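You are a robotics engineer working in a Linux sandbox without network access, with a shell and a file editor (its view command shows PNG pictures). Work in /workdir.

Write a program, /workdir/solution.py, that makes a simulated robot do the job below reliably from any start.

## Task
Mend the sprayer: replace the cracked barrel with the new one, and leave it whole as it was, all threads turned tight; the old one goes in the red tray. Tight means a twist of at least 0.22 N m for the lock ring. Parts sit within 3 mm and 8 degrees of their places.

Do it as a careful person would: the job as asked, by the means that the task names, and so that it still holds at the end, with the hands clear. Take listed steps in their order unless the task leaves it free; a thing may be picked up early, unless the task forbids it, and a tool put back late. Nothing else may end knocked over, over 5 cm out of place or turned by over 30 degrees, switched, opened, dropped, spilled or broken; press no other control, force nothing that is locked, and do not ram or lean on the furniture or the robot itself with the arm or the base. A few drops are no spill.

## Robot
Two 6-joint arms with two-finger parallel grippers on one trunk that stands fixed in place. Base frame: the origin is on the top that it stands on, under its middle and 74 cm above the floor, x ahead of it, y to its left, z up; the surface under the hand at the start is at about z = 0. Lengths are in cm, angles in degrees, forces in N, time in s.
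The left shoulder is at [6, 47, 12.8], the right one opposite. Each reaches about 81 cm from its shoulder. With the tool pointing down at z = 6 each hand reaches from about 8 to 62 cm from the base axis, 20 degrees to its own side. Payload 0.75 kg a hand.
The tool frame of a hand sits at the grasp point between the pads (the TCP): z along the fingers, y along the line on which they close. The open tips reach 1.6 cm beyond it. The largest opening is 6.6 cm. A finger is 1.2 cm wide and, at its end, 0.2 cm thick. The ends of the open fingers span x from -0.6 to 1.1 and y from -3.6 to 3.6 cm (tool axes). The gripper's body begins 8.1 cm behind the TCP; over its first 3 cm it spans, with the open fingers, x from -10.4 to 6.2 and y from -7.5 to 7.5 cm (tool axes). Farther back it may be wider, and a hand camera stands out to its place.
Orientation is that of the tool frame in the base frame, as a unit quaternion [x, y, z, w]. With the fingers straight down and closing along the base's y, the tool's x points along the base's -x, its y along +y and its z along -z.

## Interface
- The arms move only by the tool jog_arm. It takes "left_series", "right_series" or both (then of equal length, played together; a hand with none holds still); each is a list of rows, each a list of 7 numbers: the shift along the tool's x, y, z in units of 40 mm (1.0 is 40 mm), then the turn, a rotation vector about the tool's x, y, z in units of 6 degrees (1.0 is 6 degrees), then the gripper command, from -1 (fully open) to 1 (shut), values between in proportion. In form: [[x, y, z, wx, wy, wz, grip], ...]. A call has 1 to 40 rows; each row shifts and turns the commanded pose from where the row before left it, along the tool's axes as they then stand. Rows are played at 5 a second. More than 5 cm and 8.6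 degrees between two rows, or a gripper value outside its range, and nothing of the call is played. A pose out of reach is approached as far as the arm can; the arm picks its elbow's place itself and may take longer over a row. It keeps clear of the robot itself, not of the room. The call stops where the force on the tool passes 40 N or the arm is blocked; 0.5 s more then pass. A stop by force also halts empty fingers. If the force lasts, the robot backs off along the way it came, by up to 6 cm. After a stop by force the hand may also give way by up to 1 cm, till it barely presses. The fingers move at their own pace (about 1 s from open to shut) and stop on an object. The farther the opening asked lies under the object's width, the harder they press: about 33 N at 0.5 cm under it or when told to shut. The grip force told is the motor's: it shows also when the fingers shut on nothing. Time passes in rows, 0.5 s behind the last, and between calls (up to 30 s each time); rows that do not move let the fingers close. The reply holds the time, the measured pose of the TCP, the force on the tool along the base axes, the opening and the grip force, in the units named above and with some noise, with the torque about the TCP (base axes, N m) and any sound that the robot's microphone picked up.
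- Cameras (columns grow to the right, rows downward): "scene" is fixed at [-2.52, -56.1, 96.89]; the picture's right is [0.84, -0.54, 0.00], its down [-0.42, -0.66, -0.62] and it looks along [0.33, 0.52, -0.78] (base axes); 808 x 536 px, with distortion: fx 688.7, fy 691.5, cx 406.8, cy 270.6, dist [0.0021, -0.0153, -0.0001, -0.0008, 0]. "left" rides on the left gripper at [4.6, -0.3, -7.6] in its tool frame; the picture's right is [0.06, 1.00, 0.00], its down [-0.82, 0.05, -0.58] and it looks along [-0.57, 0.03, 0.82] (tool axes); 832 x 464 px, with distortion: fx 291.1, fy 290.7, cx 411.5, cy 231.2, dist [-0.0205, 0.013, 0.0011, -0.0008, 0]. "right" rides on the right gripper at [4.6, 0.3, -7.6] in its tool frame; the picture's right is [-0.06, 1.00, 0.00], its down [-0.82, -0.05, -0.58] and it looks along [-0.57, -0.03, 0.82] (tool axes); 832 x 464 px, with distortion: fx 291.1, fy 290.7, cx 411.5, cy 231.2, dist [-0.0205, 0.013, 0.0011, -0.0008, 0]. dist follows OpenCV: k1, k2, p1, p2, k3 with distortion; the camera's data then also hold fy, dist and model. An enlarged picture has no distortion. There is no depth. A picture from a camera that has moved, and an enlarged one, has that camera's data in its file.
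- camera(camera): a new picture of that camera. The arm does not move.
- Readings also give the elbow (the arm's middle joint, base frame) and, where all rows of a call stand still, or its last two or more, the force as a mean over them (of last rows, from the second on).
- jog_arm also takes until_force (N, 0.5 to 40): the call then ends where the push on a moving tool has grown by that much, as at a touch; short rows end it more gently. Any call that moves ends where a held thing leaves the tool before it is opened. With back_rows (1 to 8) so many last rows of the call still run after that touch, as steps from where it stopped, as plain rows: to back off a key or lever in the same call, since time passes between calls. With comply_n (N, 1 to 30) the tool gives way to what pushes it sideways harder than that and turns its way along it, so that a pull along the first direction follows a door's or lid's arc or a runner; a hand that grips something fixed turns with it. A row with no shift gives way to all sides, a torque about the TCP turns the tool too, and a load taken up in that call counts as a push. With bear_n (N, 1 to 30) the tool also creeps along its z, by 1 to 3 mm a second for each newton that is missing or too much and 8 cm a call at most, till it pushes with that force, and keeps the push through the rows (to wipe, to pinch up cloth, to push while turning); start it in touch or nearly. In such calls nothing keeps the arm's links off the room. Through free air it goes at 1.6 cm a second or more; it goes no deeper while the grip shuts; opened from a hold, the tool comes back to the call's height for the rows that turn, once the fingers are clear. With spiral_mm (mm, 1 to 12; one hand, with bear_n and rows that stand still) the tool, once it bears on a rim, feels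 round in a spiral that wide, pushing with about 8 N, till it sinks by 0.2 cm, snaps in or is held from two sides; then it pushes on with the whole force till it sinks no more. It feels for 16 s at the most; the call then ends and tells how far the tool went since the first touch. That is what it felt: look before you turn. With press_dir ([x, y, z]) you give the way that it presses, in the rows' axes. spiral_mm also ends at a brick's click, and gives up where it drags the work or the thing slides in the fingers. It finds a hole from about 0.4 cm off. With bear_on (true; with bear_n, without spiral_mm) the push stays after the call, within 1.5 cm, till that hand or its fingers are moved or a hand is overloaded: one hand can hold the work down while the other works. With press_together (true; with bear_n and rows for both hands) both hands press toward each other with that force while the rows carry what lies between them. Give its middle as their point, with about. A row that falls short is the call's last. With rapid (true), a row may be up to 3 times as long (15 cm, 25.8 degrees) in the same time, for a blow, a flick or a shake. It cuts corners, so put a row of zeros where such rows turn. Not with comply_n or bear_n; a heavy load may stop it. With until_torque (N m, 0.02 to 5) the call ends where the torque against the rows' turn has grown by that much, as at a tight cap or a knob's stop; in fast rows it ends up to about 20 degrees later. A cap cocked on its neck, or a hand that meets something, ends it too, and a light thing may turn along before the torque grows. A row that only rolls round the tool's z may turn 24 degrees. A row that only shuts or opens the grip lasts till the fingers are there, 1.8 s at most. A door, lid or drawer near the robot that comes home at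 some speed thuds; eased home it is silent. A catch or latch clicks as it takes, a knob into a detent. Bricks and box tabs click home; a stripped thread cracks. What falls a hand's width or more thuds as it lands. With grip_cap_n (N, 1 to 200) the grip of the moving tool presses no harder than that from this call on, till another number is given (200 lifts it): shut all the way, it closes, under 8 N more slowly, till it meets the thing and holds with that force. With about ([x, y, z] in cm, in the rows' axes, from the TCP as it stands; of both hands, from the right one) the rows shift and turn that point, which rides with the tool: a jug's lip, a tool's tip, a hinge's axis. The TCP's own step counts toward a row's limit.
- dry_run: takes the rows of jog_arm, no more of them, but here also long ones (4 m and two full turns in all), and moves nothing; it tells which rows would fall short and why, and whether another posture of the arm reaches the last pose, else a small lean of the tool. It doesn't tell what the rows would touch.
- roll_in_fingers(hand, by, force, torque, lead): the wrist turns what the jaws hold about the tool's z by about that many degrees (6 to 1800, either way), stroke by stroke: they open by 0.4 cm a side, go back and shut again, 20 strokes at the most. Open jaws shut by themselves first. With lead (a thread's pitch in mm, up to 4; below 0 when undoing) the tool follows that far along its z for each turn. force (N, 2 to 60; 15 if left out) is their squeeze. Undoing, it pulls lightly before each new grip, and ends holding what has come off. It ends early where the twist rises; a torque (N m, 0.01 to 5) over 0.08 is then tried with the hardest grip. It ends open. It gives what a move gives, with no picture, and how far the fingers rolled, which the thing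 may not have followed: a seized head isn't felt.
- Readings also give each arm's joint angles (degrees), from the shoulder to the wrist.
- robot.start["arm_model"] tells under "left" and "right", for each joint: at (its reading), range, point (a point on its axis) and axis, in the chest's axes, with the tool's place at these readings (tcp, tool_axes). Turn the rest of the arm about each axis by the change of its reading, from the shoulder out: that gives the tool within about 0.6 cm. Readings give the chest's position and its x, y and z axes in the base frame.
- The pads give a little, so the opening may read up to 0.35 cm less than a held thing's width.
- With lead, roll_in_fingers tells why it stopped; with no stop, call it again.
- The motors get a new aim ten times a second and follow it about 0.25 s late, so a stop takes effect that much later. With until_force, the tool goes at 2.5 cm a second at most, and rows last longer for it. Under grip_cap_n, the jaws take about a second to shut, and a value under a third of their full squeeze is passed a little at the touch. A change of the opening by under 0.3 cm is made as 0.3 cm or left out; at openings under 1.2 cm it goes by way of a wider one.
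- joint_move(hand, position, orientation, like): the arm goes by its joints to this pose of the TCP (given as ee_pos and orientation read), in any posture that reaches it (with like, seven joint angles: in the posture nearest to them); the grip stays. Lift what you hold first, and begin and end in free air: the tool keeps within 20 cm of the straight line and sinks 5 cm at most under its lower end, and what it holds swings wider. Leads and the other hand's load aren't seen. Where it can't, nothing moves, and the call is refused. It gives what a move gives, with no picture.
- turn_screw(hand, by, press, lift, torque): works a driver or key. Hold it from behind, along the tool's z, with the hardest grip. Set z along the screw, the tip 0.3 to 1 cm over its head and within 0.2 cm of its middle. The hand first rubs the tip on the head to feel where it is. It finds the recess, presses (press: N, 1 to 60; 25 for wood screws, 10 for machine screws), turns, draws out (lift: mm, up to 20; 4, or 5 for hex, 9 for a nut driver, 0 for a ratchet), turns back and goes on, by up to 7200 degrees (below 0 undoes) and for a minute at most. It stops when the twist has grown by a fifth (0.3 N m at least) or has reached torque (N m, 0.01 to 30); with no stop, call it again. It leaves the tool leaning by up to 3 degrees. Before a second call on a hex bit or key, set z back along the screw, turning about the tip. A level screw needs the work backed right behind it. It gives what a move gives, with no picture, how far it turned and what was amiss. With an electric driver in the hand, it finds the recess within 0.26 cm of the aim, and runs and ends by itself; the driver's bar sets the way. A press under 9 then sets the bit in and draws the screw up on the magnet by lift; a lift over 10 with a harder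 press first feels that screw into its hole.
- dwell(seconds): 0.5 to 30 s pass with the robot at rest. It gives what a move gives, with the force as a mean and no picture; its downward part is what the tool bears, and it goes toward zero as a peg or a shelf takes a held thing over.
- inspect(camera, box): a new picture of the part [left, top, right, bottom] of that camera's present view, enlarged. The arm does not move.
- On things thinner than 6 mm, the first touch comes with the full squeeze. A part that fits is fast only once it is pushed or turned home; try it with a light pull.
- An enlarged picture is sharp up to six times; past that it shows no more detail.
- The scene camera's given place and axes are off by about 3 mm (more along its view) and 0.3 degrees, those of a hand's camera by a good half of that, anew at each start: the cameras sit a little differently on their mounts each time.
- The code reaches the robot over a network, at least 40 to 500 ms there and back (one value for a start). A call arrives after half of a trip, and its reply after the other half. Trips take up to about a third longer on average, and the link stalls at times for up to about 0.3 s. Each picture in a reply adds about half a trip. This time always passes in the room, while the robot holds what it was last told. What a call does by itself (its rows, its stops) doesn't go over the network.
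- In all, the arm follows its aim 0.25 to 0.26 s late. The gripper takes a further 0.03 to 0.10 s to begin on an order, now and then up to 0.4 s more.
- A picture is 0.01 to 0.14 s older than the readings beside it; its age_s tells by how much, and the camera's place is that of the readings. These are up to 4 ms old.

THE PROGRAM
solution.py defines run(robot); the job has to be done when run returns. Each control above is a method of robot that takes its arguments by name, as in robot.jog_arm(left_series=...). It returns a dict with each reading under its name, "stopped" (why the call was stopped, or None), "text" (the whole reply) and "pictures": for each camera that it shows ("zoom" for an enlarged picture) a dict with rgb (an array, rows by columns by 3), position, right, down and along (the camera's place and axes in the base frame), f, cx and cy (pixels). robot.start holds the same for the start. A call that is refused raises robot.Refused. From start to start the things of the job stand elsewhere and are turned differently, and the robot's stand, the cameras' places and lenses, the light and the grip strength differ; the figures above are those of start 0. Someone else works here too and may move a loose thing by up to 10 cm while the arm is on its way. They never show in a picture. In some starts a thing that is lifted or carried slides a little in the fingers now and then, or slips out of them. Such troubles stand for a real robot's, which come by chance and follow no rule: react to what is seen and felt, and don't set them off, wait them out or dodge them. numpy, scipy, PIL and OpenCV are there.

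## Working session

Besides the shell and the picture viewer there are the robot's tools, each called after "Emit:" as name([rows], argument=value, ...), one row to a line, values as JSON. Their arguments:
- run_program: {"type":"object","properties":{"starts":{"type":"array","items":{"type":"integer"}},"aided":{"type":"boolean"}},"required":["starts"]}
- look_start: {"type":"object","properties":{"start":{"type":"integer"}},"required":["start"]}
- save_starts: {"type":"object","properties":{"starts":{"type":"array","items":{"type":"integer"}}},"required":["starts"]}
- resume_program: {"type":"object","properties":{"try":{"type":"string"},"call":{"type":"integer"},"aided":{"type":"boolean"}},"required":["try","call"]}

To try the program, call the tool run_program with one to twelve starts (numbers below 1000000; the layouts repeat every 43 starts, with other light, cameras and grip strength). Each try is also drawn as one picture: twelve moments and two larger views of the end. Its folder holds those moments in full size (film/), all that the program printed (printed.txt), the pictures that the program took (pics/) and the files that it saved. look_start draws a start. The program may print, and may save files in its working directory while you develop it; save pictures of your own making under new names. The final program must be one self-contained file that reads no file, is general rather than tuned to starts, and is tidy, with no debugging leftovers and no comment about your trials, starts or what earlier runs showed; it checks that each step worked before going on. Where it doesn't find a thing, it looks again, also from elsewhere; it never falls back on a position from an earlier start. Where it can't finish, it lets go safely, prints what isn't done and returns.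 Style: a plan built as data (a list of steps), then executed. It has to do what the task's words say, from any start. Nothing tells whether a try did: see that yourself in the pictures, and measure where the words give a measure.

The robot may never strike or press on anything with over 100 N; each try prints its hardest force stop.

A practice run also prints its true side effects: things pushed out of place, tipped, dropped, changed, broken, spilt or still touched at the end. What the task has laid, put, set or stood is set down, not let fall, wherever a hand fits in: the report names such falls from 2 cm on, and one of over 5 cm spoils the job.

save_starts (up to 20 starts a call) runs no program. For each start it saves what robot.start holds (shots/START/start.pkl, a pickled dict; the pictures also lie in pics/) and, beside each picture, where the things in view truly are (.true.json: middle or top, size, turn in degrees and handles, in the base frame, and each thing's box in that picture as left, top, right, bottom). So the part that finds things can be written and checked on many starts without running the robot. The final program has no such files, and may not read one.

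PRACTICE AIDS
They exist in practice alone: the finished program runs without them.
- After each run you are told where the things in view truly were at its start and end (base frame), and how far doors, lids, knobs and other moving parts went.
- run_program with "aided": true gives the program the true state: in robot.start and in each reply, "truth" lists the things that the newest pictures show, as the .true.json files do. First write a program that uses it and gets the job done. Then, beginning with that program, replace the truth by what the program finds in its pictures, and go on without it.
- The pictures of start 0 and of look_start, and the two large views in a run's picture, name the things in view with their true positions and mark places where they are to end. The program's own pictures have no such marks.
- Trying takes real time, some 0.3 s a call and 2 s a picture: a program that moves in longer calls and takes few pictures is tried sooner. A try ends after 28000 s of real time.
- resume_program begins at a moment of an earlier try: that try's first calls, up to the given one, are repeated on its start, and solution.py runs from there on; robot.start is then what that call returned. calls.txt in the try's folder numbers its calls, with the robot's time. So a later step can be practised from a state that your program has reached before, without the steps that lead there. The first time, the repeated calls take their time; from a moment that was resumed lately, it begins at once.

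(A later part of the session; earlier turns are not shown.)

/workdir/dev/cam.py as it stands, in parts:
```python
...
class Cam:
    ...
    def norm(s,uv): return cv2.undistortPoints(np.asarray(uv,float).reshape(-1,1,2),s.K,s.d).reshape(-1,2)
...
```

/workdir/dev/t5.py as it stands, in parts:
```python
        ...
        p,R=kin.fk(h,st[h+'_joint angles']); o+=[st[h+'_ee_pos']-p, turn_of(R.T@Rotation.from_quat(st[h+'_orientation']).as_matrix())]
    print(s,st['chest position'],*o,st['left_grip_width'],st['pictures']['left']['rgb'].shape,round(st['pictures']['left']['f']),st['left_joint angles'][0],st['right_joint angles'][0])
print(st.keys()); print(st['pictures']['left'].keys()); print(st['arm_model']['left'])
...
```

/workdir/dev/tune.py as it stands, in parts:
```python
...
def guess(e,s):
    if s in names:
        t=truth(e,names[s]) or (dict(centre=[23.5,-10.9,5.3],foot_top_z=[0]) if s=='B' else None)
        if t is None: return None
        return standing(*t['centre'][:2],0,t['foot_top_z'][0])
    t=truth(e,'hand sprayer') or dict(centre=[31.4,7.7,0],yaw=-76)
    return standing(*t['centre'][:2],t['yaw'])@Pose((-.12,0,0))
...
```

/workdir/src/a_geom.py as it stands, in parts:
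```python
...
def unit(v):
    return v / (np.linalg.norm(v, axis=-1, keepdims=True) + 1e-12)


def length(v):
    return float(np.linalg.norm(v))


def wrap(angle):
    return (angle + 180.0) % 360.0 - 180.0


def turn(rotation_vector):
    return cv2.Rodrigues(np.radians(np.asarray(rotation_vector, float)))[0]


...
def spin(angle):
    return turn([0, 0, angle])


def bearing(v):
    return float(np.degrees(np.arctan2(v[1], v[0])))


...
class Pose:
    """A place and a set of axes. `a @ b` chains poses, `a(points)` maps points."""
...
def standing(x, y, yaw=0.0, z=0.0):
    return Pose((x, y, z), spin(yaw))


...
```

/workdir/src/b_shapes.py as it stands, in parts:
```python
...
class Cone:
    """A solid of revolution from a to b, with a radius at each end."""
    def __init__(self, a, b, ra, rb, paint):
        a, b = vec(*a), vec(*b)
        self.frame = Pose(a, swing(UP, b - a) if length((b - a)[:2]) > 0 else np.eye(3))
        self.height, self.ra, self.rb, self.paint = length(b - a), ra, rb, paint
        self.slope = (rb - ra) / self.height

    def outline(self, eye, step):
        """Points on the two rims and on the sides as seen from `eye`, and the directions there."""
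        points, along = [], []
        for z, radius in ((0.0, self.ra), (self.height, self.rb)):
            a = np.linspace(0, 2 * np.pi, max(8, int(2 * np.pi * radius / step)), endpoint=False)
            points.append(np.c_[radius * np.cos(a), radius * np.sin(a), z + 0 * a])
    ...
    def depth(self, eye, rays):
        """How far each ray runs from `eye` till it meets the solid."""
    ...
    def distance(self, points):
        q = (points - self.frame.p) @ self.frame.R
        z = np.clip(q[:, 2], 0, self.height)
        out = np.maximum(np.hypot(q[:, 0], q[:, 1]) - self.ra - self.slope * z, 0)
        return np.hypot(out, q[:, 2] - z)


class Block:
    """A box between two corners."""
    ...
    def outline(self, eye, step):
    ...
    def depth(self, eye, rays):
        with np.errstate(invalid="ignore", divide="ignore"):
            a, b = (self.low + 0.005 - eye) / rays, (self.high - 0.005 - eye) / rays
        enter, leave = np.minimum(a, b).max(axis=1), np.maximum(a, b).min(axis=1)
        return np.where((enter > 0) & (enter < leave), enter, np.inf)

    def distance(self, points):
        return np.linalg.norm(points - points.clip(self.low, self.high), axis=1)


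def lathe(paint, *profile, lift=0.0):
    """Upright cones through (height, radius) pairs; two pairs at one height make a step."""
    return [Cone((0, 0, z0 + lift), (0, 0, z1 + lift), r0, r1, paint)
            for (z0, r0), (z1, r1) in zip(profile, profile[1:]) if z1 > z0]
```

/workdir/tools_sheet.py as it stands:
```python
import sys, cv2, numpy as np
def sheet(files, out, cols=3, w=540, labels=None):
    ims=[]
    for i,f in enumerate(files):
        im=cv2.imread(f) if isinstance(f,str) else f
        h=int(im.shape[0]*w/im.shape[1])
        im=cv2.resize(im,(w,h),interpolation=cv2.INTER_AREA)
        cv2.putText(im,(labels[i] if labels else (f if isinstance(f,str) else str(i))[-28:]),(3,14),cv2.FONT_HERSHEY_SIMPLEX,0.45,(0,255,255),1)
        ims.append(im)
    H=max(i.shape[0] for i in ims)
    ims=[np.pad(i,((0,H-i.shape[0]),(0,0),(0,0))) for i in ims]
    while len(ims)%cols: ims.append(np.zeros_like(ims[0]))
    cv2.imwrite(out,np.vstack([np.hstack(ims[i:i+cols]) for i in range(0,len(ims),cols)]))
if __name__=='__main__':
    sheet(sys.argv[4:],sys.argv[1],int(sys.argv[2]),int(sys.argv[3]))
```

```bash
cd /workdir && python - <<'E'
s=open('src/b_shapes.py').read()
s=s.replace('''def lathe(paint, *profile, lift=0.0):
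    """Upright cones through (height, radius) pairs; two pairs at one height make a step."""
    return [Cone((0, 0, z0 + lift), (0, 0, z1 + lift), r0, r1, paint)
            for (z0, r0), (z1, r1) in zip(profile, profile[1:]) if z1 > z0]
''','''def lathe(paint, *profile):
    """Upright cones through (height, radius) pairs; two pairs at one height make a step."""
    return [Cone((0, 0, z0), (0, 0, z1), r0, r1, paint)
            for (z0, r0), (z1, r1) in zip(profile, profile[1:]) if z1 > z0]


def distance_to(shape, pose, points):
    local = (points - pose.p) @ pose.R
    return np.min([solid.distance(local) for solid in shape], axis=0)
''')
s=s.replace('''        self.slope = (rb - ra) / self.height

''','''        self.slope = (rb - ra) / self.height

    def raised(self, height):
        a, b = self.frame.raised(height)([(0, 0, 0), (0, 0, self.height)])
        return Cone(a, b, self.ra, self.rb, self.paint)

''')
open('src/b_shapes.py','w').write(s)
E
cat > src/c_parts.py <<'E'

PAINTS = {  # tones (see View), counted from the table's
    "table": (0.0, 0.0, 0.0),
    "cream": (0.08, 0.05, -0.08),
    "frosted": (0.04, -0.02, -0.05),
    "black": (-0.47, 0.04, -0.02),
    "orange": (-0.06, 0.72, -0.38),
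    "yellow": (0.0, 0.1, -1.0),
    "brass": (-0.16, 0.27, -0.8),
    "blue": (-0.28, -0.3, 0.42),
    "brown": (-0.33, 0.26, -0.36),
    "maroon": (-0.4, 0.3, 0.0),
    "red": (-0.18, 0.9, 0.0),
}
PAINT_NAMES = list(PAINTS)
PAINT_TONES = np.array(list(PAINTS.values()))


class Thing:
    """Something on the table. Its shape stands on the origin of its own frame."""

    def __init__(self, name, shape, paint, height, yaws=(0,)):
        self.name, self.shape, self.paint, self.height, self.yaws = name, shape, paint, height, yaws
        self.middle = height / 2 * UP

    def ways_to_rest(self, x, y):
        return [standing(x, y, yaw) for yaw in self.yaws]


class Part(Thing):
    """A round part of the pump. `seat` is the height of its foot in the sprayer, `mouth` that of
    the rim it goes past. `holds` gives, for each lean of the fingers from its axis, the height
    at which they take it. `width` is the opening read when it is held."""

    def __init__(self, name, shape, paint, height, seat, mouth, holds, width, squeeze):
        super().__init__(name, shape, paint, height)
        self.seat, self.mouth, self.holds, self.width, self.squeeze = seat, mouth, holds, width, squeeze
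        self.radius = max(solid.ra for solid in shape)
        self.seated = [solid.raised(seat) for solid in shape]

    def resting(self, x, y, tilt=0.0, yaw=0.0):
        """On the table with its middle over (x, y): upright, lying (tilt 90) or upside down."""
        R = spin(yaw) @ turn([0, tilt, 0])
        level = (self.radius + self.width / 2) / 2 if abs(tilt) == 90 else self.height / 2
        return Pose(vec(x, y, level) - R @ self.middle, R)

    def ways_to_rest(self, x, y):
        lying = [self.resting(x, y, 90, yaw) for yaw in np.arange(0, 360, 22.5)]
        return [self.resting(x, y), self.resting(x, y, 180)] + lying


def barrel(name, paint):
    shape = (lathe("maroon", (0, 1.45), (0.3, 1.45))
             + lathe(paint, (0.3, 1.44), (8.55, 1.44), (8.55, 1.95), (8.85, 1.95), (8.85, 1.5), (10.6, 1.5))
             + lathe("black", (10.6, 1.08), (10.62, 1.08)))
    holds = {0: 9.9, 15: 10.0, 25: 10.1, 45: 5.0, 55: 5.2, 65: 5.5, 75: 5.8}
    return Part(name, shape, paint, 10.6, seat=7.3, mouth=15.8, holds=holds, width=2.75, squeeze=200)


OLD_BARREL = barrel("cracked barrel", "brown")
NEW_BARREL = barrel("new barrel", "blue")
RING = Part("lock ring", lathe("black", (0, 2.72), (1.8, 2.72), (1.8, 2.05), (2.6, 2.05)), "black", 2.6,
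            seat=14.6, mouth=17.9, holds={0: 1.25, 35: 1.2, 55: 1.2, 125: 1.0, 145: 1.0},
            width=5.25, squeeze=200)
PLUNGER = Part("plunger",
               lathe("orange", (0, 1.05), (0.65, 1.05)) + lathe("cream", (0.65, 0.47), (7.1, 0.47))
               + lathe("orange", (7.1, 1.42), (8.65, 1.42), (9.0, 1.27)), "orange", 9.0,
               seat=10.9, mouth=17.9, holds={0: 7.95, 45: 8.0, 55: 8.0, 65: 8.0, 75: 8.0, 125: 7.9},
               width=2.68, squeeze=200)
CUP = Part("dosing cup", lathe("frosted", (0, 2.5), (4.1, 2.19)), "frosted", 4.1,
           seat=16.5, mouth=19.9, holds={0: 1.9, 35: 2.0, 45: 2.0, 55: 2.0, 125: 2.0, 135: 2.0},
           width=4.65, squeeze=10)
ASSEMBLED = [OLD_BARREL, RING, PLUNGER, CUP]

# The sprayer's handle points along its x.
HANDLE_BAR = vec(8.85, 0.0, 9.3)
HANDLE = [
    Cone((2.6, 0, 13.55), (7.65, 0, 13.55), 0.8, 0.8, "black"),
    Cone((7.65, 0, 13.45), (8.75, 0, 12.25), 0.8, 0.8, "black"),
    Cone((8.85, 0, 6.0), (8.85, 0, 12.25), 0.8, 0.8, "black"),
]
BODY = (lathe("black", (0, 4.9), (0.65, 4.9))
        + lathe("cream", (0.65, 5.3), (9.4, 5.3), (10.6, 5.03), (11.6, 3.9), (12.5, 2.6))
        + lathe("black", (12.5, 2.83), (14.4, 2.83), (14.4, 2.1), (15.8, 2.1))
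        + [Block((4.56, -0.7, 14.3), (7.86, 0.7, 14.76), "orange"),
           Cone((-2.6, 0, 13.55), (-7.6, 0, 13.55), 0.51, 0.51, "black"),
           Cone((-7.6, 0, 13.55), (-8.9, 0, 13.55), 0.64, 0.64, "brass"),
           Cone((-8.9, 0, 13.55), (-9.75, 0, 13.55), 0.64, 0.23, "brass"),
           Cone((0, -2.7, 13.5), (0, -3.5, 13.5), 0.45, 0.45, "yellow"),
           Cone((0, -3.5, 13.5), (0, -3.9, 13.5), 0.72, 0.72, "yellow")])
SPRAYER = Thing("sprayer", BODY + HANDLE, "black", 24.0, yaws=range(0, 360, 20))
TRAY = Thing("red tray", [Block((-5, -7.5, 0), (5, 7.5, 2.4), "red")], "red", 2.4, yaws=range(0, 180, 15))
TRAY_FLOOR = 0.4
E
cat > src/d_vision.py <<'E'


# ---------------------------------------------------------------- seeing

class View:
    """A picture with its camera. Colours are kept as tones: brightness, redness and blueness
    on a log scale, so that steps between two paints depend little on the light."""

    def __init__(self, picture, correction=Pose()):
        axes = np.array([picture["right"], picture["down"], picture["along"]], float).T
        self.pose = correction @ Pose(picture["position"], Rotation.from_matrix(axes).as_matrix())
        self.focus = vec(picture["f"], picture.get("fy", picture["f"]))
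        self.centre = vec(picture["cx"], picture["cy"])
        self.lens = np.array(picture.get("dist", np.zeros(5)), float)
        self.rgb = np.asarray(picture["rgb"])
        self.size = vec(self.rgb.shape[1], self.rgb.shape[0])
        self.blocked_at = np.full(self.rgb.shape[:2], 1e3, np.float32)
        smooth = cv2.GaussianBlur(self.rgb.astype(np.float32), (0, 0), 0.9)
        r, g, b = cv2.split(np.log(smooth + 14))
        self.tones = cv2.merge([0.45 * np.log(smooth.mean(axis=2) + 14), r - g, b - g])

    def bend(self, flat):
        k1, k2, p1, p2, k3 = self.lens
        x, y = flat[..., 0], flat[..., 1]
        rr = np.minimum(x * x + y * y, 4.0)
        gain = 1 + rr * (k1 + rr * (k2 + rr * k3))
        return np.stack([x * gain + 2 * p1 * x * y + p2 * (rr + 2 * x * x),
                         y * gain + 2 * p2 * x * y + p1 * (rr + 2 * y * y)], axis=-1)

    def project(self, points):
        q = (np.asarray(points, float) - self.pose.p) @ self.pose.R
        flat = (q[..., :2] / np.maximum(q[..., 2:], 0.05)).clip(-4, 4)
        return self.bend(flat) * self.focus + self.centre

    def rays(self, pixels):
        bent = (np.asarray(pixels, float) - self.centre) / self.focus
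        flat = bent
        for _ in range(4 if self.lens.any() else 0):
            flat = flat + 0.9 * (bent - self.bend(flat))
        return unit(np.concatenate([flat, np.ones_like(flat[..., :1])], axis=-1) @ self.pose.R.T)

    def scale(self, point):
        """Pixels to the centimetre at that point."""
        return self.focus[0] / max((point - self.pose.p) @ self.pose.axis, 1.0)

    def shows(self, points):
        """Which points are in the picture and not behind the robot."""
        pixels = self.project(points)
        inside = ((pixels > 2) & (pixels < self.size - 3)).all(axis=-1)
        at = np.where(inside[..., None], pixels, 0).astype(int)
        return inside & (np.linalg.norm(points - self.pose.p, axis=-1) < self.blocked_at[at[..., 1], at[..., 0]])

    def sample(self, pixels):
        """Tones at a table of pixels (rows, columns, 2)."""
        return cv2.remap(self.tones, pixels.astype(np.float32), None, cv2.INTER_LINEAR,
                         borderMode=cv2.BORDER_REPLICATE)

    def block_by_balls(self, balls):
        ranges = np.linalg.norm(balls[:, :3] - self.pose.p, axis=1)
        for k in np.argsort(-ranges):
            centre, radius = balls[k, :3], balls[k, 3]
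            if (centre - self.pose.p) @ self.pose.axis > 2 * radius:
                cv2.circle(self.blocked_at, self.project(centre).astype(int).tolist(),
                           int(radius * self.scale(centre)) + 1, float(ranges[k] + radius), -1)

    def block_by_hull(self, points):
        hull = cv2.convexHull(self.project(points).astype(np.int32))
        cv2.fillConvexPoly(self.blocked_at, hull, 0.0)
        cv2.polylines(self.blocked_at, [hull], True, 0.0, int(0.025 * self.focus[0]))


def cast(placed, eye, rays):
    """Depth and paint of what each ray meets first, among (shape, pose) pairs."""
    nearest, paints = np.full(len(rays), np.inf), np.zeros(len(rays), int)
    for shape, pose in placed:
        start, directions = (eye - pose.p) @ pose.R, rays @ pose.R
        for solid in shape:
            depths = solid.depth(start, directions)
            paints[depths < nearest] = PAINT_NAMES.index(solid.paint)
            nearest = np.minimum(nearest, depths)
    return nearest, paints


class Edges:
    """Where a shape at a pose would show a step of colour in a view, and what step.
    `others` are placed shapes that may hide it or lie behind it."""

    def __init__(self, view, shape, pose, others=(), step=0.25):
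        eye, own = view.pose.p, [(shape, pose)]
        outlines = [solid.outline((eye - pose.p) @ pose.R, step) for solid in shape]
        points, along = (np.vstack(column) for column in zip(*outlines))
        world = pose(points)
        reach = np.linalg.norm(world - eye, axis=1)
        front = cast(own, eye, unit(world - eye))[0] > reach - 0.06
        points, along, world, reach = points[front], along[front], world[front], reach[front]
        pixels = view.project(world)
        normals = unit(view.project(world + 0.01 * along @ pose.R.T) - pixels)[:, ::-1] * (-1, 1)
        aside = max(1.5, 0.08 * view.scale(pose.p))
        rays = view.rays(np.vstack([pixels + aside * normals, pixels - aside * normals]))
        depths, paints = (a.reshape(2, -1) for a in cast(own, eye, rays))
        self.possible = max(1, int((paints[0] != paints[1]).sum()))
        other_depths, other_paints = (a.reshape(2, -1) for a in cast(others, eye, rays))
        paints = np.where(np.isinf(depths), other_paints, paints)
        keep = (paints[0] != paints[1]) & (other_depths > reach - 0.5).all(axis=0) & view.shows(world)
        self.points, self.pixels, self.normals = points[keep], pixels[keep], normals[keep]
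        change = PAINT_TONES[paints[0, keep]] - PAINT_TONES[paints[1, keep]]
        self.strength = np.linalg.norm(change, axis=1).clip(0.1, 0.6)
        self.either_way = self.strength < 0.15
        self.change = unit(change)

    def __len__(self):
        return len(self.points)

    @property
    def share(self):
        return min(1.0, len(self) / self.possible)

    def match(self, difference):
        """How well tone differences (edges, cases, 3) agree with the steps that are expected."""
        along = np.einsum("eck,ek->ec", difference, self.change)
        size = np.linalg.norm(difference, axis=2)
        return np.where(self.either_way[:, None], size, 2 * along - size) / self.strength[:, None]

    def best_shift(self, view, radius):
        """The shift of the whole outline, within `radius` pixels, that fits the picture best."""
        gap = max(1.5, radius / 9)
        line = gap * np.arange(-int(radius / gap + 0.01), int(radius / gap + 0.01) + 1)
        shifts = np.stack(np.meshgrid(line, line), axis=-1).reshape(-1, 2)
        at, out = self.pixels[:, None] + shifts, (gap + 0.5) * self.normals[:, None]
        match = (2 * self.match(view.sample(at + out) - view.sample(at - out))).clip(0, 1)
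        scores = np.average(match, axis=0, weights=self.strength)
        return shifts[scores.argmax()], float(scores.max())

    def offsets(self, view, radius, width):
        """For each point, how far along its normal the likeliest step lies, and how clear it is."""
        gap = width / 3
        count = int(radius / gap) + 1
        line = np.arange(-count - 3, count + 4) * gap
        tones = view.sample(self.pixels[:, None] + line[:, None] * self.normals[:, None])
        line = line[3:-3]
        broad = self.match(tones[:, 6:] - tones[:, :-6])
        sharp = self.match(tones[:, 4:-2] - tones[:, 2:-4])
        liking = np.sqrt(broad.clip(0, 1) * sharp.clip(0, None)) * np.exp(-0.5 * (line / radius) ** 2)
        best = liking[:, 1:-1].argmax(axis=1) + 1
        rows = np.arange(len(self))
        before, peak, after = (sharp[rows, best + k] for k in (-1, 0, 1))
        nudge = (0.5 * (after - before) / np.maximum(2 * peak - before - after, 1e-6)).clip(-1, 1)
        return line[best] + gap * nudge, (2.5 * broad[rows, best]).clip(0, 1)


class Fit:
    """A pose found in a picture: `share` of the outline is in sight, `quality` of that is borne out."""

    def __init__(self, pose, quality=0.0, share=0.0):
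        self.pose, self.quality, self.share = pose, quality, share
        self.merit = quality * min(1.0, 0.4 + share)

    def __bool__(self):
        return self.merit > 0.5 and self.share > 0.3


def fit_outline(view, shape, guess, pivot, freedom, radius, others=()):
    """Draw a shape's outline onto the picture's edges, from a guess that may be `radius` off.
    `freedom` is how far the guess is trusted: level shift, height, tilt and yaw about `pivot`."""
    level, height, tilt, yaw = freedom
    trust = np.diag(1 / vec(level, level, height, tilt, tilt, yaw) ** 2)

    def posed(x):
        R = turn(x[3:])
        return Pose(pivot + x[:3] + R @ (guess.p - pivot), R @ guess.R)

    x = np.zeros(6)
    stages = [("shift", radius)] + [("shift", radius / 3)] * (radius > 2) + [("draw", r) for r in (3, 2, 1.4, 1)]
    for kind, reach in stages:
        edges = Edges(view, shape, posed(x), others)
        if len(edges) < 12:
            return Fit(posed(x))
        scale = view.scale(posed(x)(edges.points).mean(axis=0))
        tight = max(1.2, 0.07 * scale)
        if kind == "shift":
            shift = edges.best_shift(view, reach * scale)[0]
            offsets, clear = edges.normals @ shift, np.ones(len(edges))
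            noise, softnesses = 0.15 * reach * scale, [1e3]
        else:
            offsets, clear = edges.offsets(view, 2 * reach * tight, max(1.5, 0.05 * scale))
            noise, softnesses = 0.5 * reach * tight, np.geomspace(2, 0.7, 5) * reach * tight
        goals = edges.pixels + offsets[:, None] * edges.normals

        def misses(x):
            return ((goals - view.project(posed(x)(edges.points))) * edges.normals).sum(axis=1)

        miss = misses(x)
        slope = np.array([(miss - misses(x + 0.01 * e)) / 0.01 for e in np.eye(6)]).T
        for round_, softness in enumerate(softnesses):
            left = miss - slope @ change if round_ else miss
            weight = clear / (1 + (left / softness) ** 2) ** 2 * 30 / len(edges) / noise ** 2
            change = np.linalg.solve(slope.T @ (weight[:, None] * slope) + trust,
                                     slope.T @ (weight * miss) - trust @ x)
        x = x + change
    borne = clear * (np.abs(misses(x)) < 1.3 * tight)
    return Fit(posed(x), float(np.average(borne, weights=edges.strength + 0.2)), edges.share)
E
cat > src/e_kin.py <<'E'


# ---------------------------------------------------------------- the robot's build

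SHOULDERS = {"left": vec(6, 47, 12.8), "right": vec(6, -47, 12.8)}
MIRRORS = {"left": vec(-1, 1, 1, -1, 1, -1), "right": np.ones(6)}
UPPER_ARM, FOREARM, HAND, ELBOW_BEND = 30.59, 30.0, 19.98, 11.25
JOINT_LOW, JOINT_HIGH = vec(-120, -95, 26, -165, -98, -168), vec(120, 64, 165, 165, 120, 168)
OPEN = 6.6

# Balls (x, y, z, radius) that cover the gripper, in its tool frame; a finger's y counts from its pad.
FINGER_BALLS = np.array([(0.1, 0.2, 1.1, 0.6), (0, 0.4, -0.2, 0.85), (0, 0.8, -1.8, 1.15),
                         (0, 1.3, -3.7, 1.6), (0, 2.0, -6.2, 2.2)])
PALM_BALLS = np.array([(4.4, 0, -8.8, 1.9), (-8.0, 0, -10.4, 3.0), (-4.5, 0, -11.5, 2.4), (0, 0, -14.0, 3.6),
                       (0, 0, -18.0, 3.6)] + [(0, y, -10.4, 3.2) for y in (-4.8, 0, 4.8)])
# What a finger and its mount hide from the hand's camera.
FINGER_HULLS = [np.array([(0.7, 0, 1.6), (-0.6, 0, 1.6), (0.7, 0.2, 1.6), (1.45, 3.0, -3.6),
                          (-2.0, 0.5, -6.5), (-2.0, 3.0, -6.5)]),
                np.array([(1.85, 1.8, -3.8), (1.85, 6.5, -3.8), (-2.0, 1.8, -6.5), (-2.0, 7.0, -6.5)])]
TRUNK = [Cone((0, 0, 0), (0, 0, 5), 5.2, 5.2, "black"), Cone((0, 0, 4), (-30, 0, 60), 3.0, 3.0, "black")]


def about(axis, angles):
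    """Rotations about y (axis 1) or z (axis 2), one for each angle."""
    i, j = (axis + 1) % 3, (axis + 2) % 3
    R = np.tile(np.eye(3), (len(angles), 1, 1))
    R[:, i, i] = R[:, j, j] = np.cos(np.radians(angles))
    R[:, j, i] = np.sin(np.radians(angles))
    R[:, i, j] = -R[:, j, i]
    return R


def links(side, postures):
    """Elbow, wrist, TCP and tool axes for rows of six joint angles."""
    q = np.atleast_2d(postures).T
    swung = about(2, q[0])
    elbow = SHOULDERS[side] + UPPER_ARM * (swung @ about(1, q[1] + ELBOW_BEND))[:, :, 2]
    forearm = swung @ about(1, q[1] + q[2])
    wrist = elbow + FOREARM * forearm[:, :, 2]
    axes = forearm @ about(2, q[3]) @ about(1, q[4]) @ about(2, q[5])
    return elbow, wrist, wrist + HAND * axes[:, :, 2], axes


def tool_at(side, posture):
    _, _, tcp, axes = links(side, posture)
    return Pose(tcp[0], axes[0])


def posture_for(side, tool, near=None):
    """Joint angles that reach a pose, or None. Of the wrist's two ways it takes the one
    with the forearm rolled least, or the one nearest to `near`."""
    wrist = tool.p - HAND * tool.axis - SHOULDERS[side]
    cosine = (wrist @ wrist - UPPER_ARM ** 2 - FOREARM ** 2) / (2 * UPPER_ARM * FOREARM)
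    if abs(cosine) > 1:
        return None
    bend = np.arccos(cosine)
    lean = (np.arctan2(length(wrist[:2]), wrist[2])
            - np.arctan2(FOREARM * np.sin(bend), UPPER_ARM + FOREARM * np.cos(bend)))
    arm = vec(bearing(wrist), np.degrees(lean) - ELBOW_BEND, np.degrees(bend) + ELBOW_BEND)
    M = (spin(arm[0]) @ turn([0, arm[1] + arm[2], 0])).T @ tool.R
    hand = vec(bearing(M[:, 2]), np.degrees(np.arccos(np.clip(M[2, 2], -1, 1))), bearing(M[2] * (-1, 1, 0)))
    if abs(wrap(hand[0] - (0 if near is None else near[3]))) > 90:
        hand = wrap(hand * (1, -1, 1) + (180, 0, 180))
    posture = np.r_[arm, hand]
    return posture if (posture > JOINT_LOW).all() and (posture < JOINT_HIGH).all() else None


def arm_balls(side, postures, opening, load=()):
    """Balls that cover the arm in each posture: the fingers first, then the load, then the rest."""
    elbow, wrist, tcp, axes = links(side, postures)
    finger = FINGER_BALLS + (0, opening / 2, 0, 0)
    local = np.vstack([finger, finger * (1, -1, 1, 1), np.reshape(load, (-1, 4)), PALM_BALLS])
    hand = tcp[:, None] + local[:, :3] @ axes.transpose(0, 2, 1)
    shares = np.linspace(0, 1, 7)[None, :, None]
    forearm = wrist[:, None] + shares * (elbow - wrist)[:, None]
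    upper = elbow[:, None] + shares[:, 1:] * (SHOULDERS[side] - elbow)[:, None]
    centres = np.concatenate([hand, forearm, upper], axis=1)
    radii = np.r_[local[:, 3], [4.2] * 13]
    return np.concatenate([centres, np.broadcast_to(radii[:, None], centres.shape[:2] + (1,))], axis=2)
E
cat > dev/load.py <<'E'
import glob,pickle,sys,json,time
sys.path.insert(0,'/workdir')
def source(upto='z'):
    return ''.join(open(f).read() for f in sorted(glob.glob('/workdir/src/*.py')) if f.split('/')[-1][0]<=upto)
open('/workdir/tmp/all.py','w').write(source())
exec(compile(source(),'/workdir/tmp/all.py','exec'))
np.set_printoptions(precision=2,suppress=True,linewidth=170)
from tools_sheet import sheet
def log(n): return pickle.load(open(glob.glob(f'/workdir/runs/{n:03d}_*')[0]+'/log.pkl','rb'))
def start(s): return pickle.load(open(f'/workdir/shots/{s}/start.pkl','rb'))
def truths(s):
    T={}
    for c in('scene','left','right'):
        for t in json.load(open(f'/workdir/shots/{s}/pics/000_{c}.true.json'))['things']: T[t['name']]=t
    return T
def draw(view,items,crop=True,size=540,others=()):
    im=view.rgb[:,:,::-1].copy(); m=view.blocked_at<999; im[m]=im[m]//4*3+np.array([40,0,0],np.uint8)
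    E=[Edges(view,s,p,others,step=.2) for s,p in items]; px=np.vstack([e.pixels for e in E]+[np.zeros((0,2))])
    lo,hi=(px.min(0),px.max(0)) if crop and len(px) else (np.zeros(2),view.size)
    mid=(lo+hi)/2; w=max(hi[0]-lo[0],(hi[1]-lo[1])*1.33)*(1.15 if crop else 1)+8; k=size/w
    M=np.array([[k,0,size/2-k*mid[0]],[0,k,size*.375-k*mid[1]]]); im=cv2.warpAffine(im,M,(size,int(size*.75)),flags=cv2.INTER_CUBIC)
    for u in px@M[:,:2].T+M[:,2]: cv2.circle(im,(int(u[0]*8),int(u[1]*8)),7 if crop else 4,(0,255,0),-1,cv2.LINE_AA,3)
    return im
def truth(e,name):
    for t in e['truth'] or []:
        if t['name']==name: return t
def qof(st,h): return np.delete(st[h+'_joint angles'],2)*MIRRORS[h]
def tool(st,h): return Pose(st[h+'_ee_pos'],Rotation.from_quat(st[h+'_orientation']).as_matrix())
E
cd dev && cat > t6.py <<'E'
from load import *
ims=[]
for s in (3,6,11,12,18,8):
    st=start(s); v=View(st['pictures']['scene']); im=np.clip(v.rgb[:,:,::-1]*1.5,0,255).astype(np.uint8).copy()
    for h in('left','right'):
        q=qof(st,h); assert abs(posture_for(h,tool(st,h))-q).max()<.5 if posture_for(h,tool(st,h)) is not None else True
        v.block_by_balls(arm_balls(h,q,6.6)[0])
    cs,_=cv2.findContours((v.blocked_at<999).astype(np.uint8),1,1); cv2.drawContours(im,cs,-1,(0,255,0),1)
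    for u in Edges(View(st['pictures']['scene']),TRUNK,Pose(),step=.7).pixels: cv2.circle(im,(int(u[0]),int(u[1])),1,(0,0,255),-1)
    ims.append(im)
sheet(ims,'/workdir/tmp/a.png',2,808)
E
python t6.py
```

```text
(no output)
```

View /workdir/tmp/a.png

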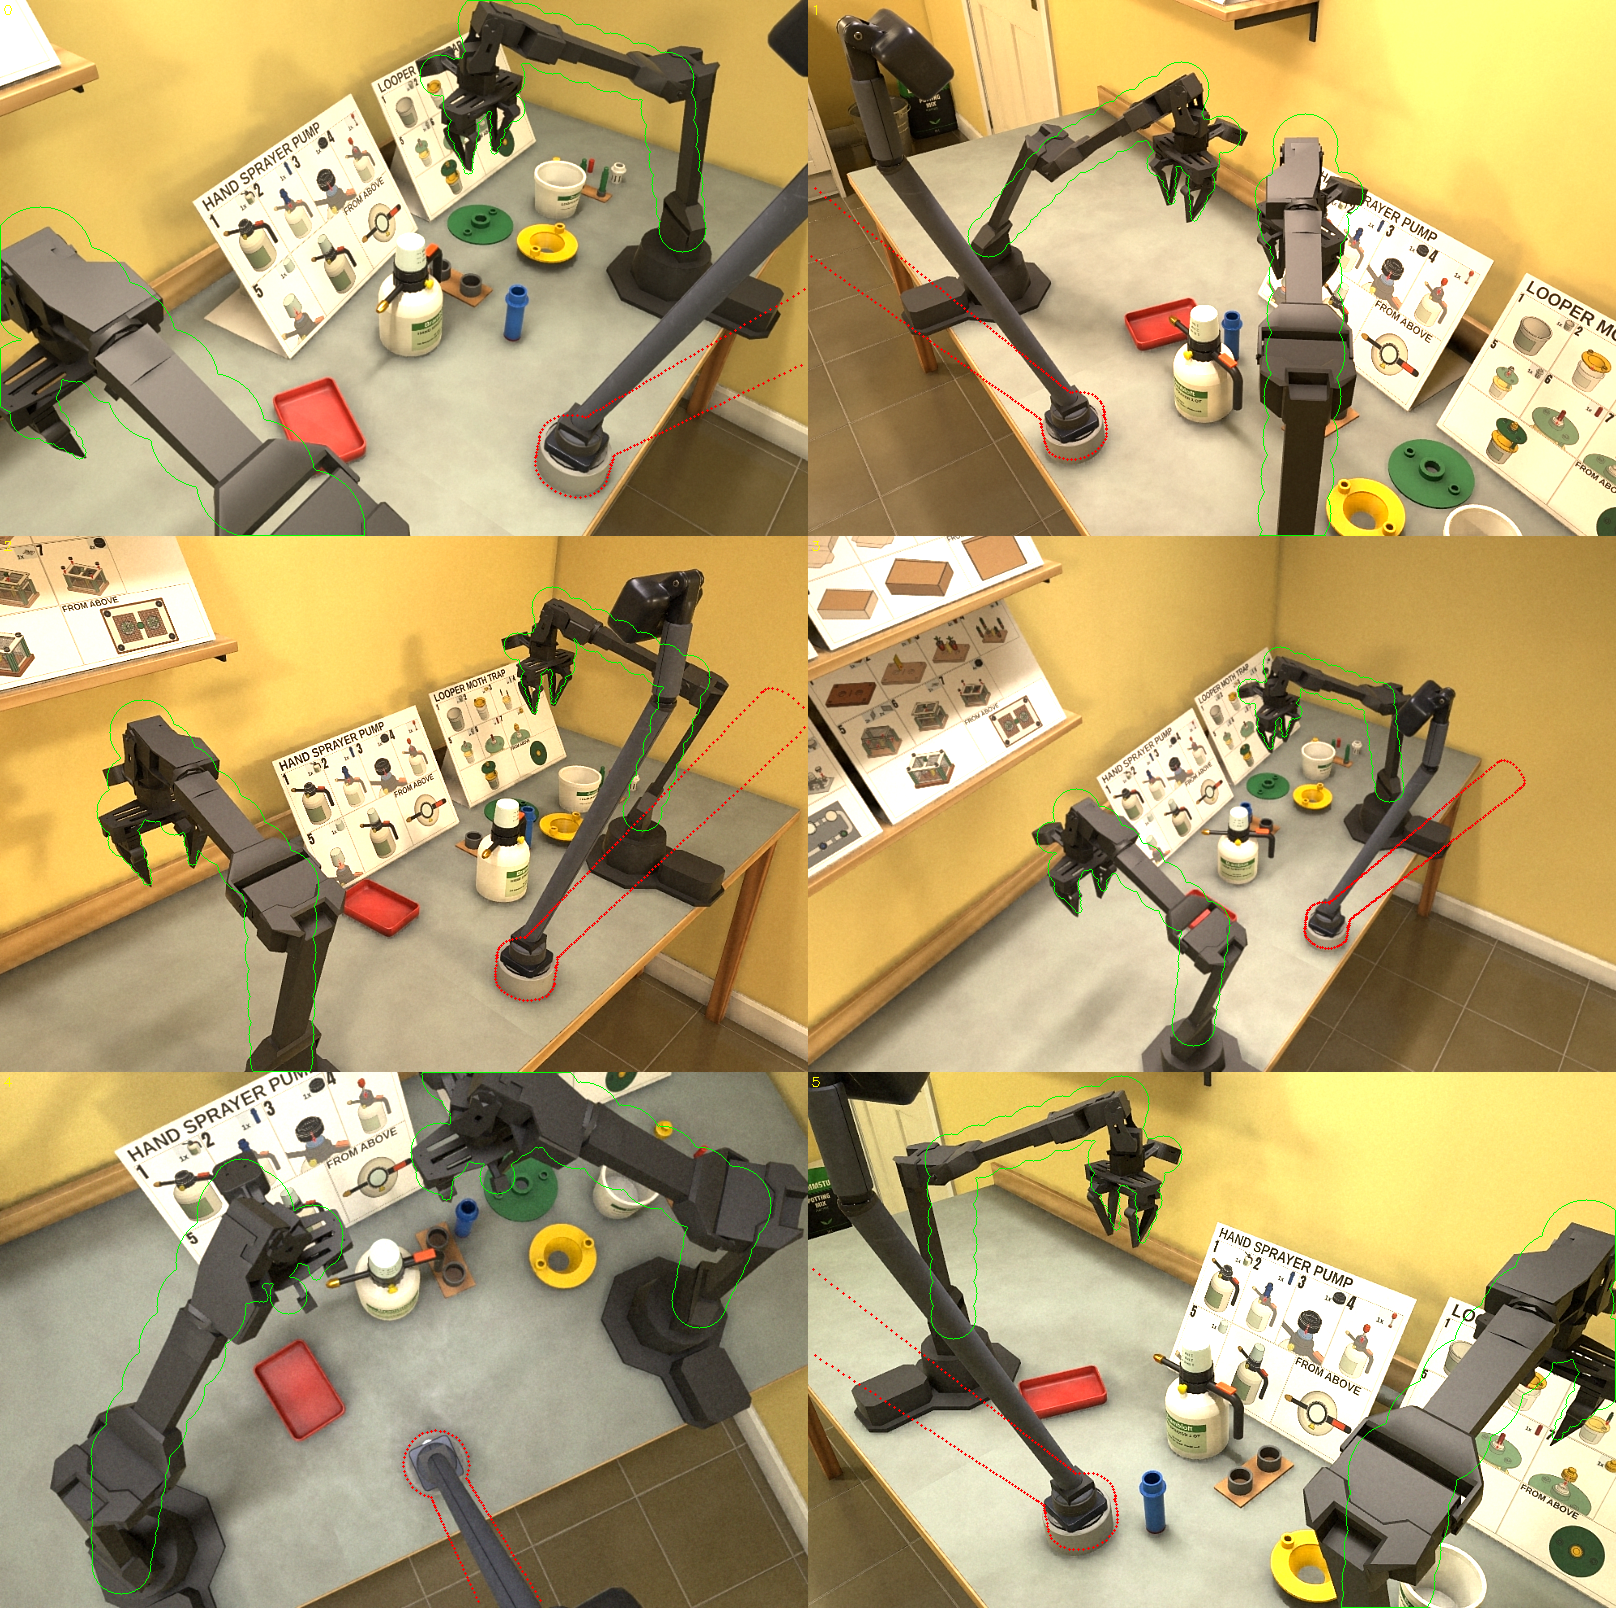

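```bash
cd /workdir/dev && python - <<'E'
from load import *
def tri(obs):
    A=np.zeros((3,3));b=np.zeros(3)
    for s,u in obs:
        v=View(start(s)['pictures']['scene']); d=v.rays(vec(*u)); M=np.eye(3)-np.outer(d,d); A+=M; b+=M@v.pose.p
    p=np.linalg.solve(A,b); print(p,[View(start(s)['pictures']['scene']).project(p)-u for s,u in obs])
tri([(6,(79,163)),(11,(668,164)),(12,(620,232)),(8,(37,128))])
tri([(6,(258,398)),(11,(530,406)),(12,(522,371)),(8,(262,408)),(3,(584,418))])
tri([(6,(110,62)),(11,(640,72)),(12,(612,178))])
tri([(6,(48,30)),(11,(688,45)),(12,(635,160))])
E
```

```text
[-16.65   0.91  56.65] [array([-4.39, -4.49]), array([-2.5 ,  5.81]), array([ 4.49, -0.53]), array([11.74, -1.62])]
[-0.42  0.08  9.41] [array([ 0.66, -1.32]), array([ 0.91, -2.91]), array([ 1.25, -0.88]), array([ 3.36, -0.98]), array([0.14, 8.61])]
[-11.11  -0.05  66.77] [array([-5.5 ,  0.75]), array([2.39, 5.55]), array([-4.21, -4.64])]
[-15.72  -0.09  71.18] [array([-0.01, -0.24]), array([-3.23,  1.7 ]), array([ 2.07, -0.9 ])]
```

```bash
cd /workdir && python - <<'E'
s=open('src/e_kin.py').read()
s=s.replace('''TRUNK = [Cone((0, 0, 0), (0, 0, 5), 5.2, 5.2, "black"), Cone((0, 0, 4), (-30, 0, 60), 3.0, 3.0, "black")]
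''','''# The camera post between the arms, and the arms' feet.
TRUNK = [Cone((0, 0, 0), (0, 0, 9.5), 5.3, 4.2, "black"), Cone((0, 0, 8), (-16.5, 0, 56.5), 3.0, 3.0, "black"),
         Cone((-15.5, 0, 56), (-12.5, 0, 73), 4.0, 8.0, "black")]
for _foot in SHOULDERS.values():
    TRUNK += [Cone(_foot * (1, 1, 0), _foot * (1, 1, 0.7), 11.5, 5.0, "black"),
              Block(_foot * (1, 1, 0) - (21, 5.5, 0), _foot * (1, 1, 0) + (0, 5.5, 4.5), "black")]
''')
s=s.replace('''    """Elbow, wrist, TCP and tool axes for rows of six joint angles."""''','''    """Top of the upper arm, elbow, wrist, TCP and tool axes for rows of six joint angles."""''')
s=s.replace('''    elbow = SHOULDERS[side] + UPPER_ARM''','''    top = SHOULDERS[side] + UPPER_ARM * (swung @ about(1, q[1]))[:, :, 2]
    elbow = SHOULDERS[side] + UPPER_ARM''')
s=s.replace("return elbow, wrist, wrist + HAND","return top, elbow, wrist, wrist + HAND").replace("    _, _, tcp, axes = links(side, posture)","    tcp, axes = links(side, posture)[3:]").replace("    elbow, wrist, tcp, axes = links(side, postures)","    top, elbow, wrist, tcp, axes = links(side, postures)")
s=s.replace('''    shares = np.linspace(0, 1, 7)[None, :, None]
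    forearm = wrist[:, None] + shares * (elbow - wrist)[:, None]
    upper = elbow[:, None] + shares[:, 1:] * (SHOULDERS[side] - elbow)[:, None]
    centres = np.concatenate([hand, forearm, upper], axis=1)
    radii = np.r_[local[:, 3], [4.2] * 13]
''','''    shares = np.linspace(0, 1, 7)[None, :, None]
    forearm = wrist[:, None] + shares * (elbow - wrist)[:, None]
    upper = top[:, None] + shares * (SHOULDERS[side] - top)[:, None]
    centres = np.concatenate([hand, forearm, upper], axis=1)
    radii = np.r_[local[:, 3], 3.6, 4.4, 4.4, 3.8, 3.8, 4.4, 5.4, 4.6, [3.6] * 6]
''')
open('src/e_kin.py','w').write(s)
E
cd dev && cat > t7.py <<'E'
from load import *
GX,GY=np.meshgrid(np.arange(-10,76.),np.arange(-75,76.),indexing='ij'); G=np.stack([GX,GY,0*GX],-1)
ims=[];raw=[]
for s in range(20):
    st=start(s); v=View(st['pictures']['scene'])
    for h in('left','right'): v.block_by_balls(arm_balls(h,qof(st,h),6.6)[0]+(0,0,0,1))
    seen=v.shows(G)&np.isinf(cast([(TRUNK,Pose())],v.pose.p,unit(G.reshape(-1,3)-v.pose.p))[0]).reshape(GX.shape)
    px=v.project(G); t=v.sample(px); core=seen&(GX>5)&(GX<42)&(GY>-25)&(GY<60); tab=np.median(t[core],0); d=t-tab
    rgb=cv2.remap(v.rgb[:,:,::-1].copy(),px.astype(np.float32),None,1); rgb[~seen]//=4
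    f=np.clip(128+d*(400,700,700),0,255).astype(np.uint8); f[~seen]=0
    im=np.vstack([rgb[::-1,::-1]]+[cv2.cvtColor(f[::-1,::-1,k].copy(),cv2.COLOR_GRAY2BGR) for k in range(3)]); ims.append(cv2.resize(im,None,fx=2,fy=2,interpolation=0))
sheet([ims[i] for i in(0,2,3,4,6,8,9,11,12,13,14,18)],'/workdir/tmp/a.png',6,302)
E
python t7.py
```

```text
(no output)
```

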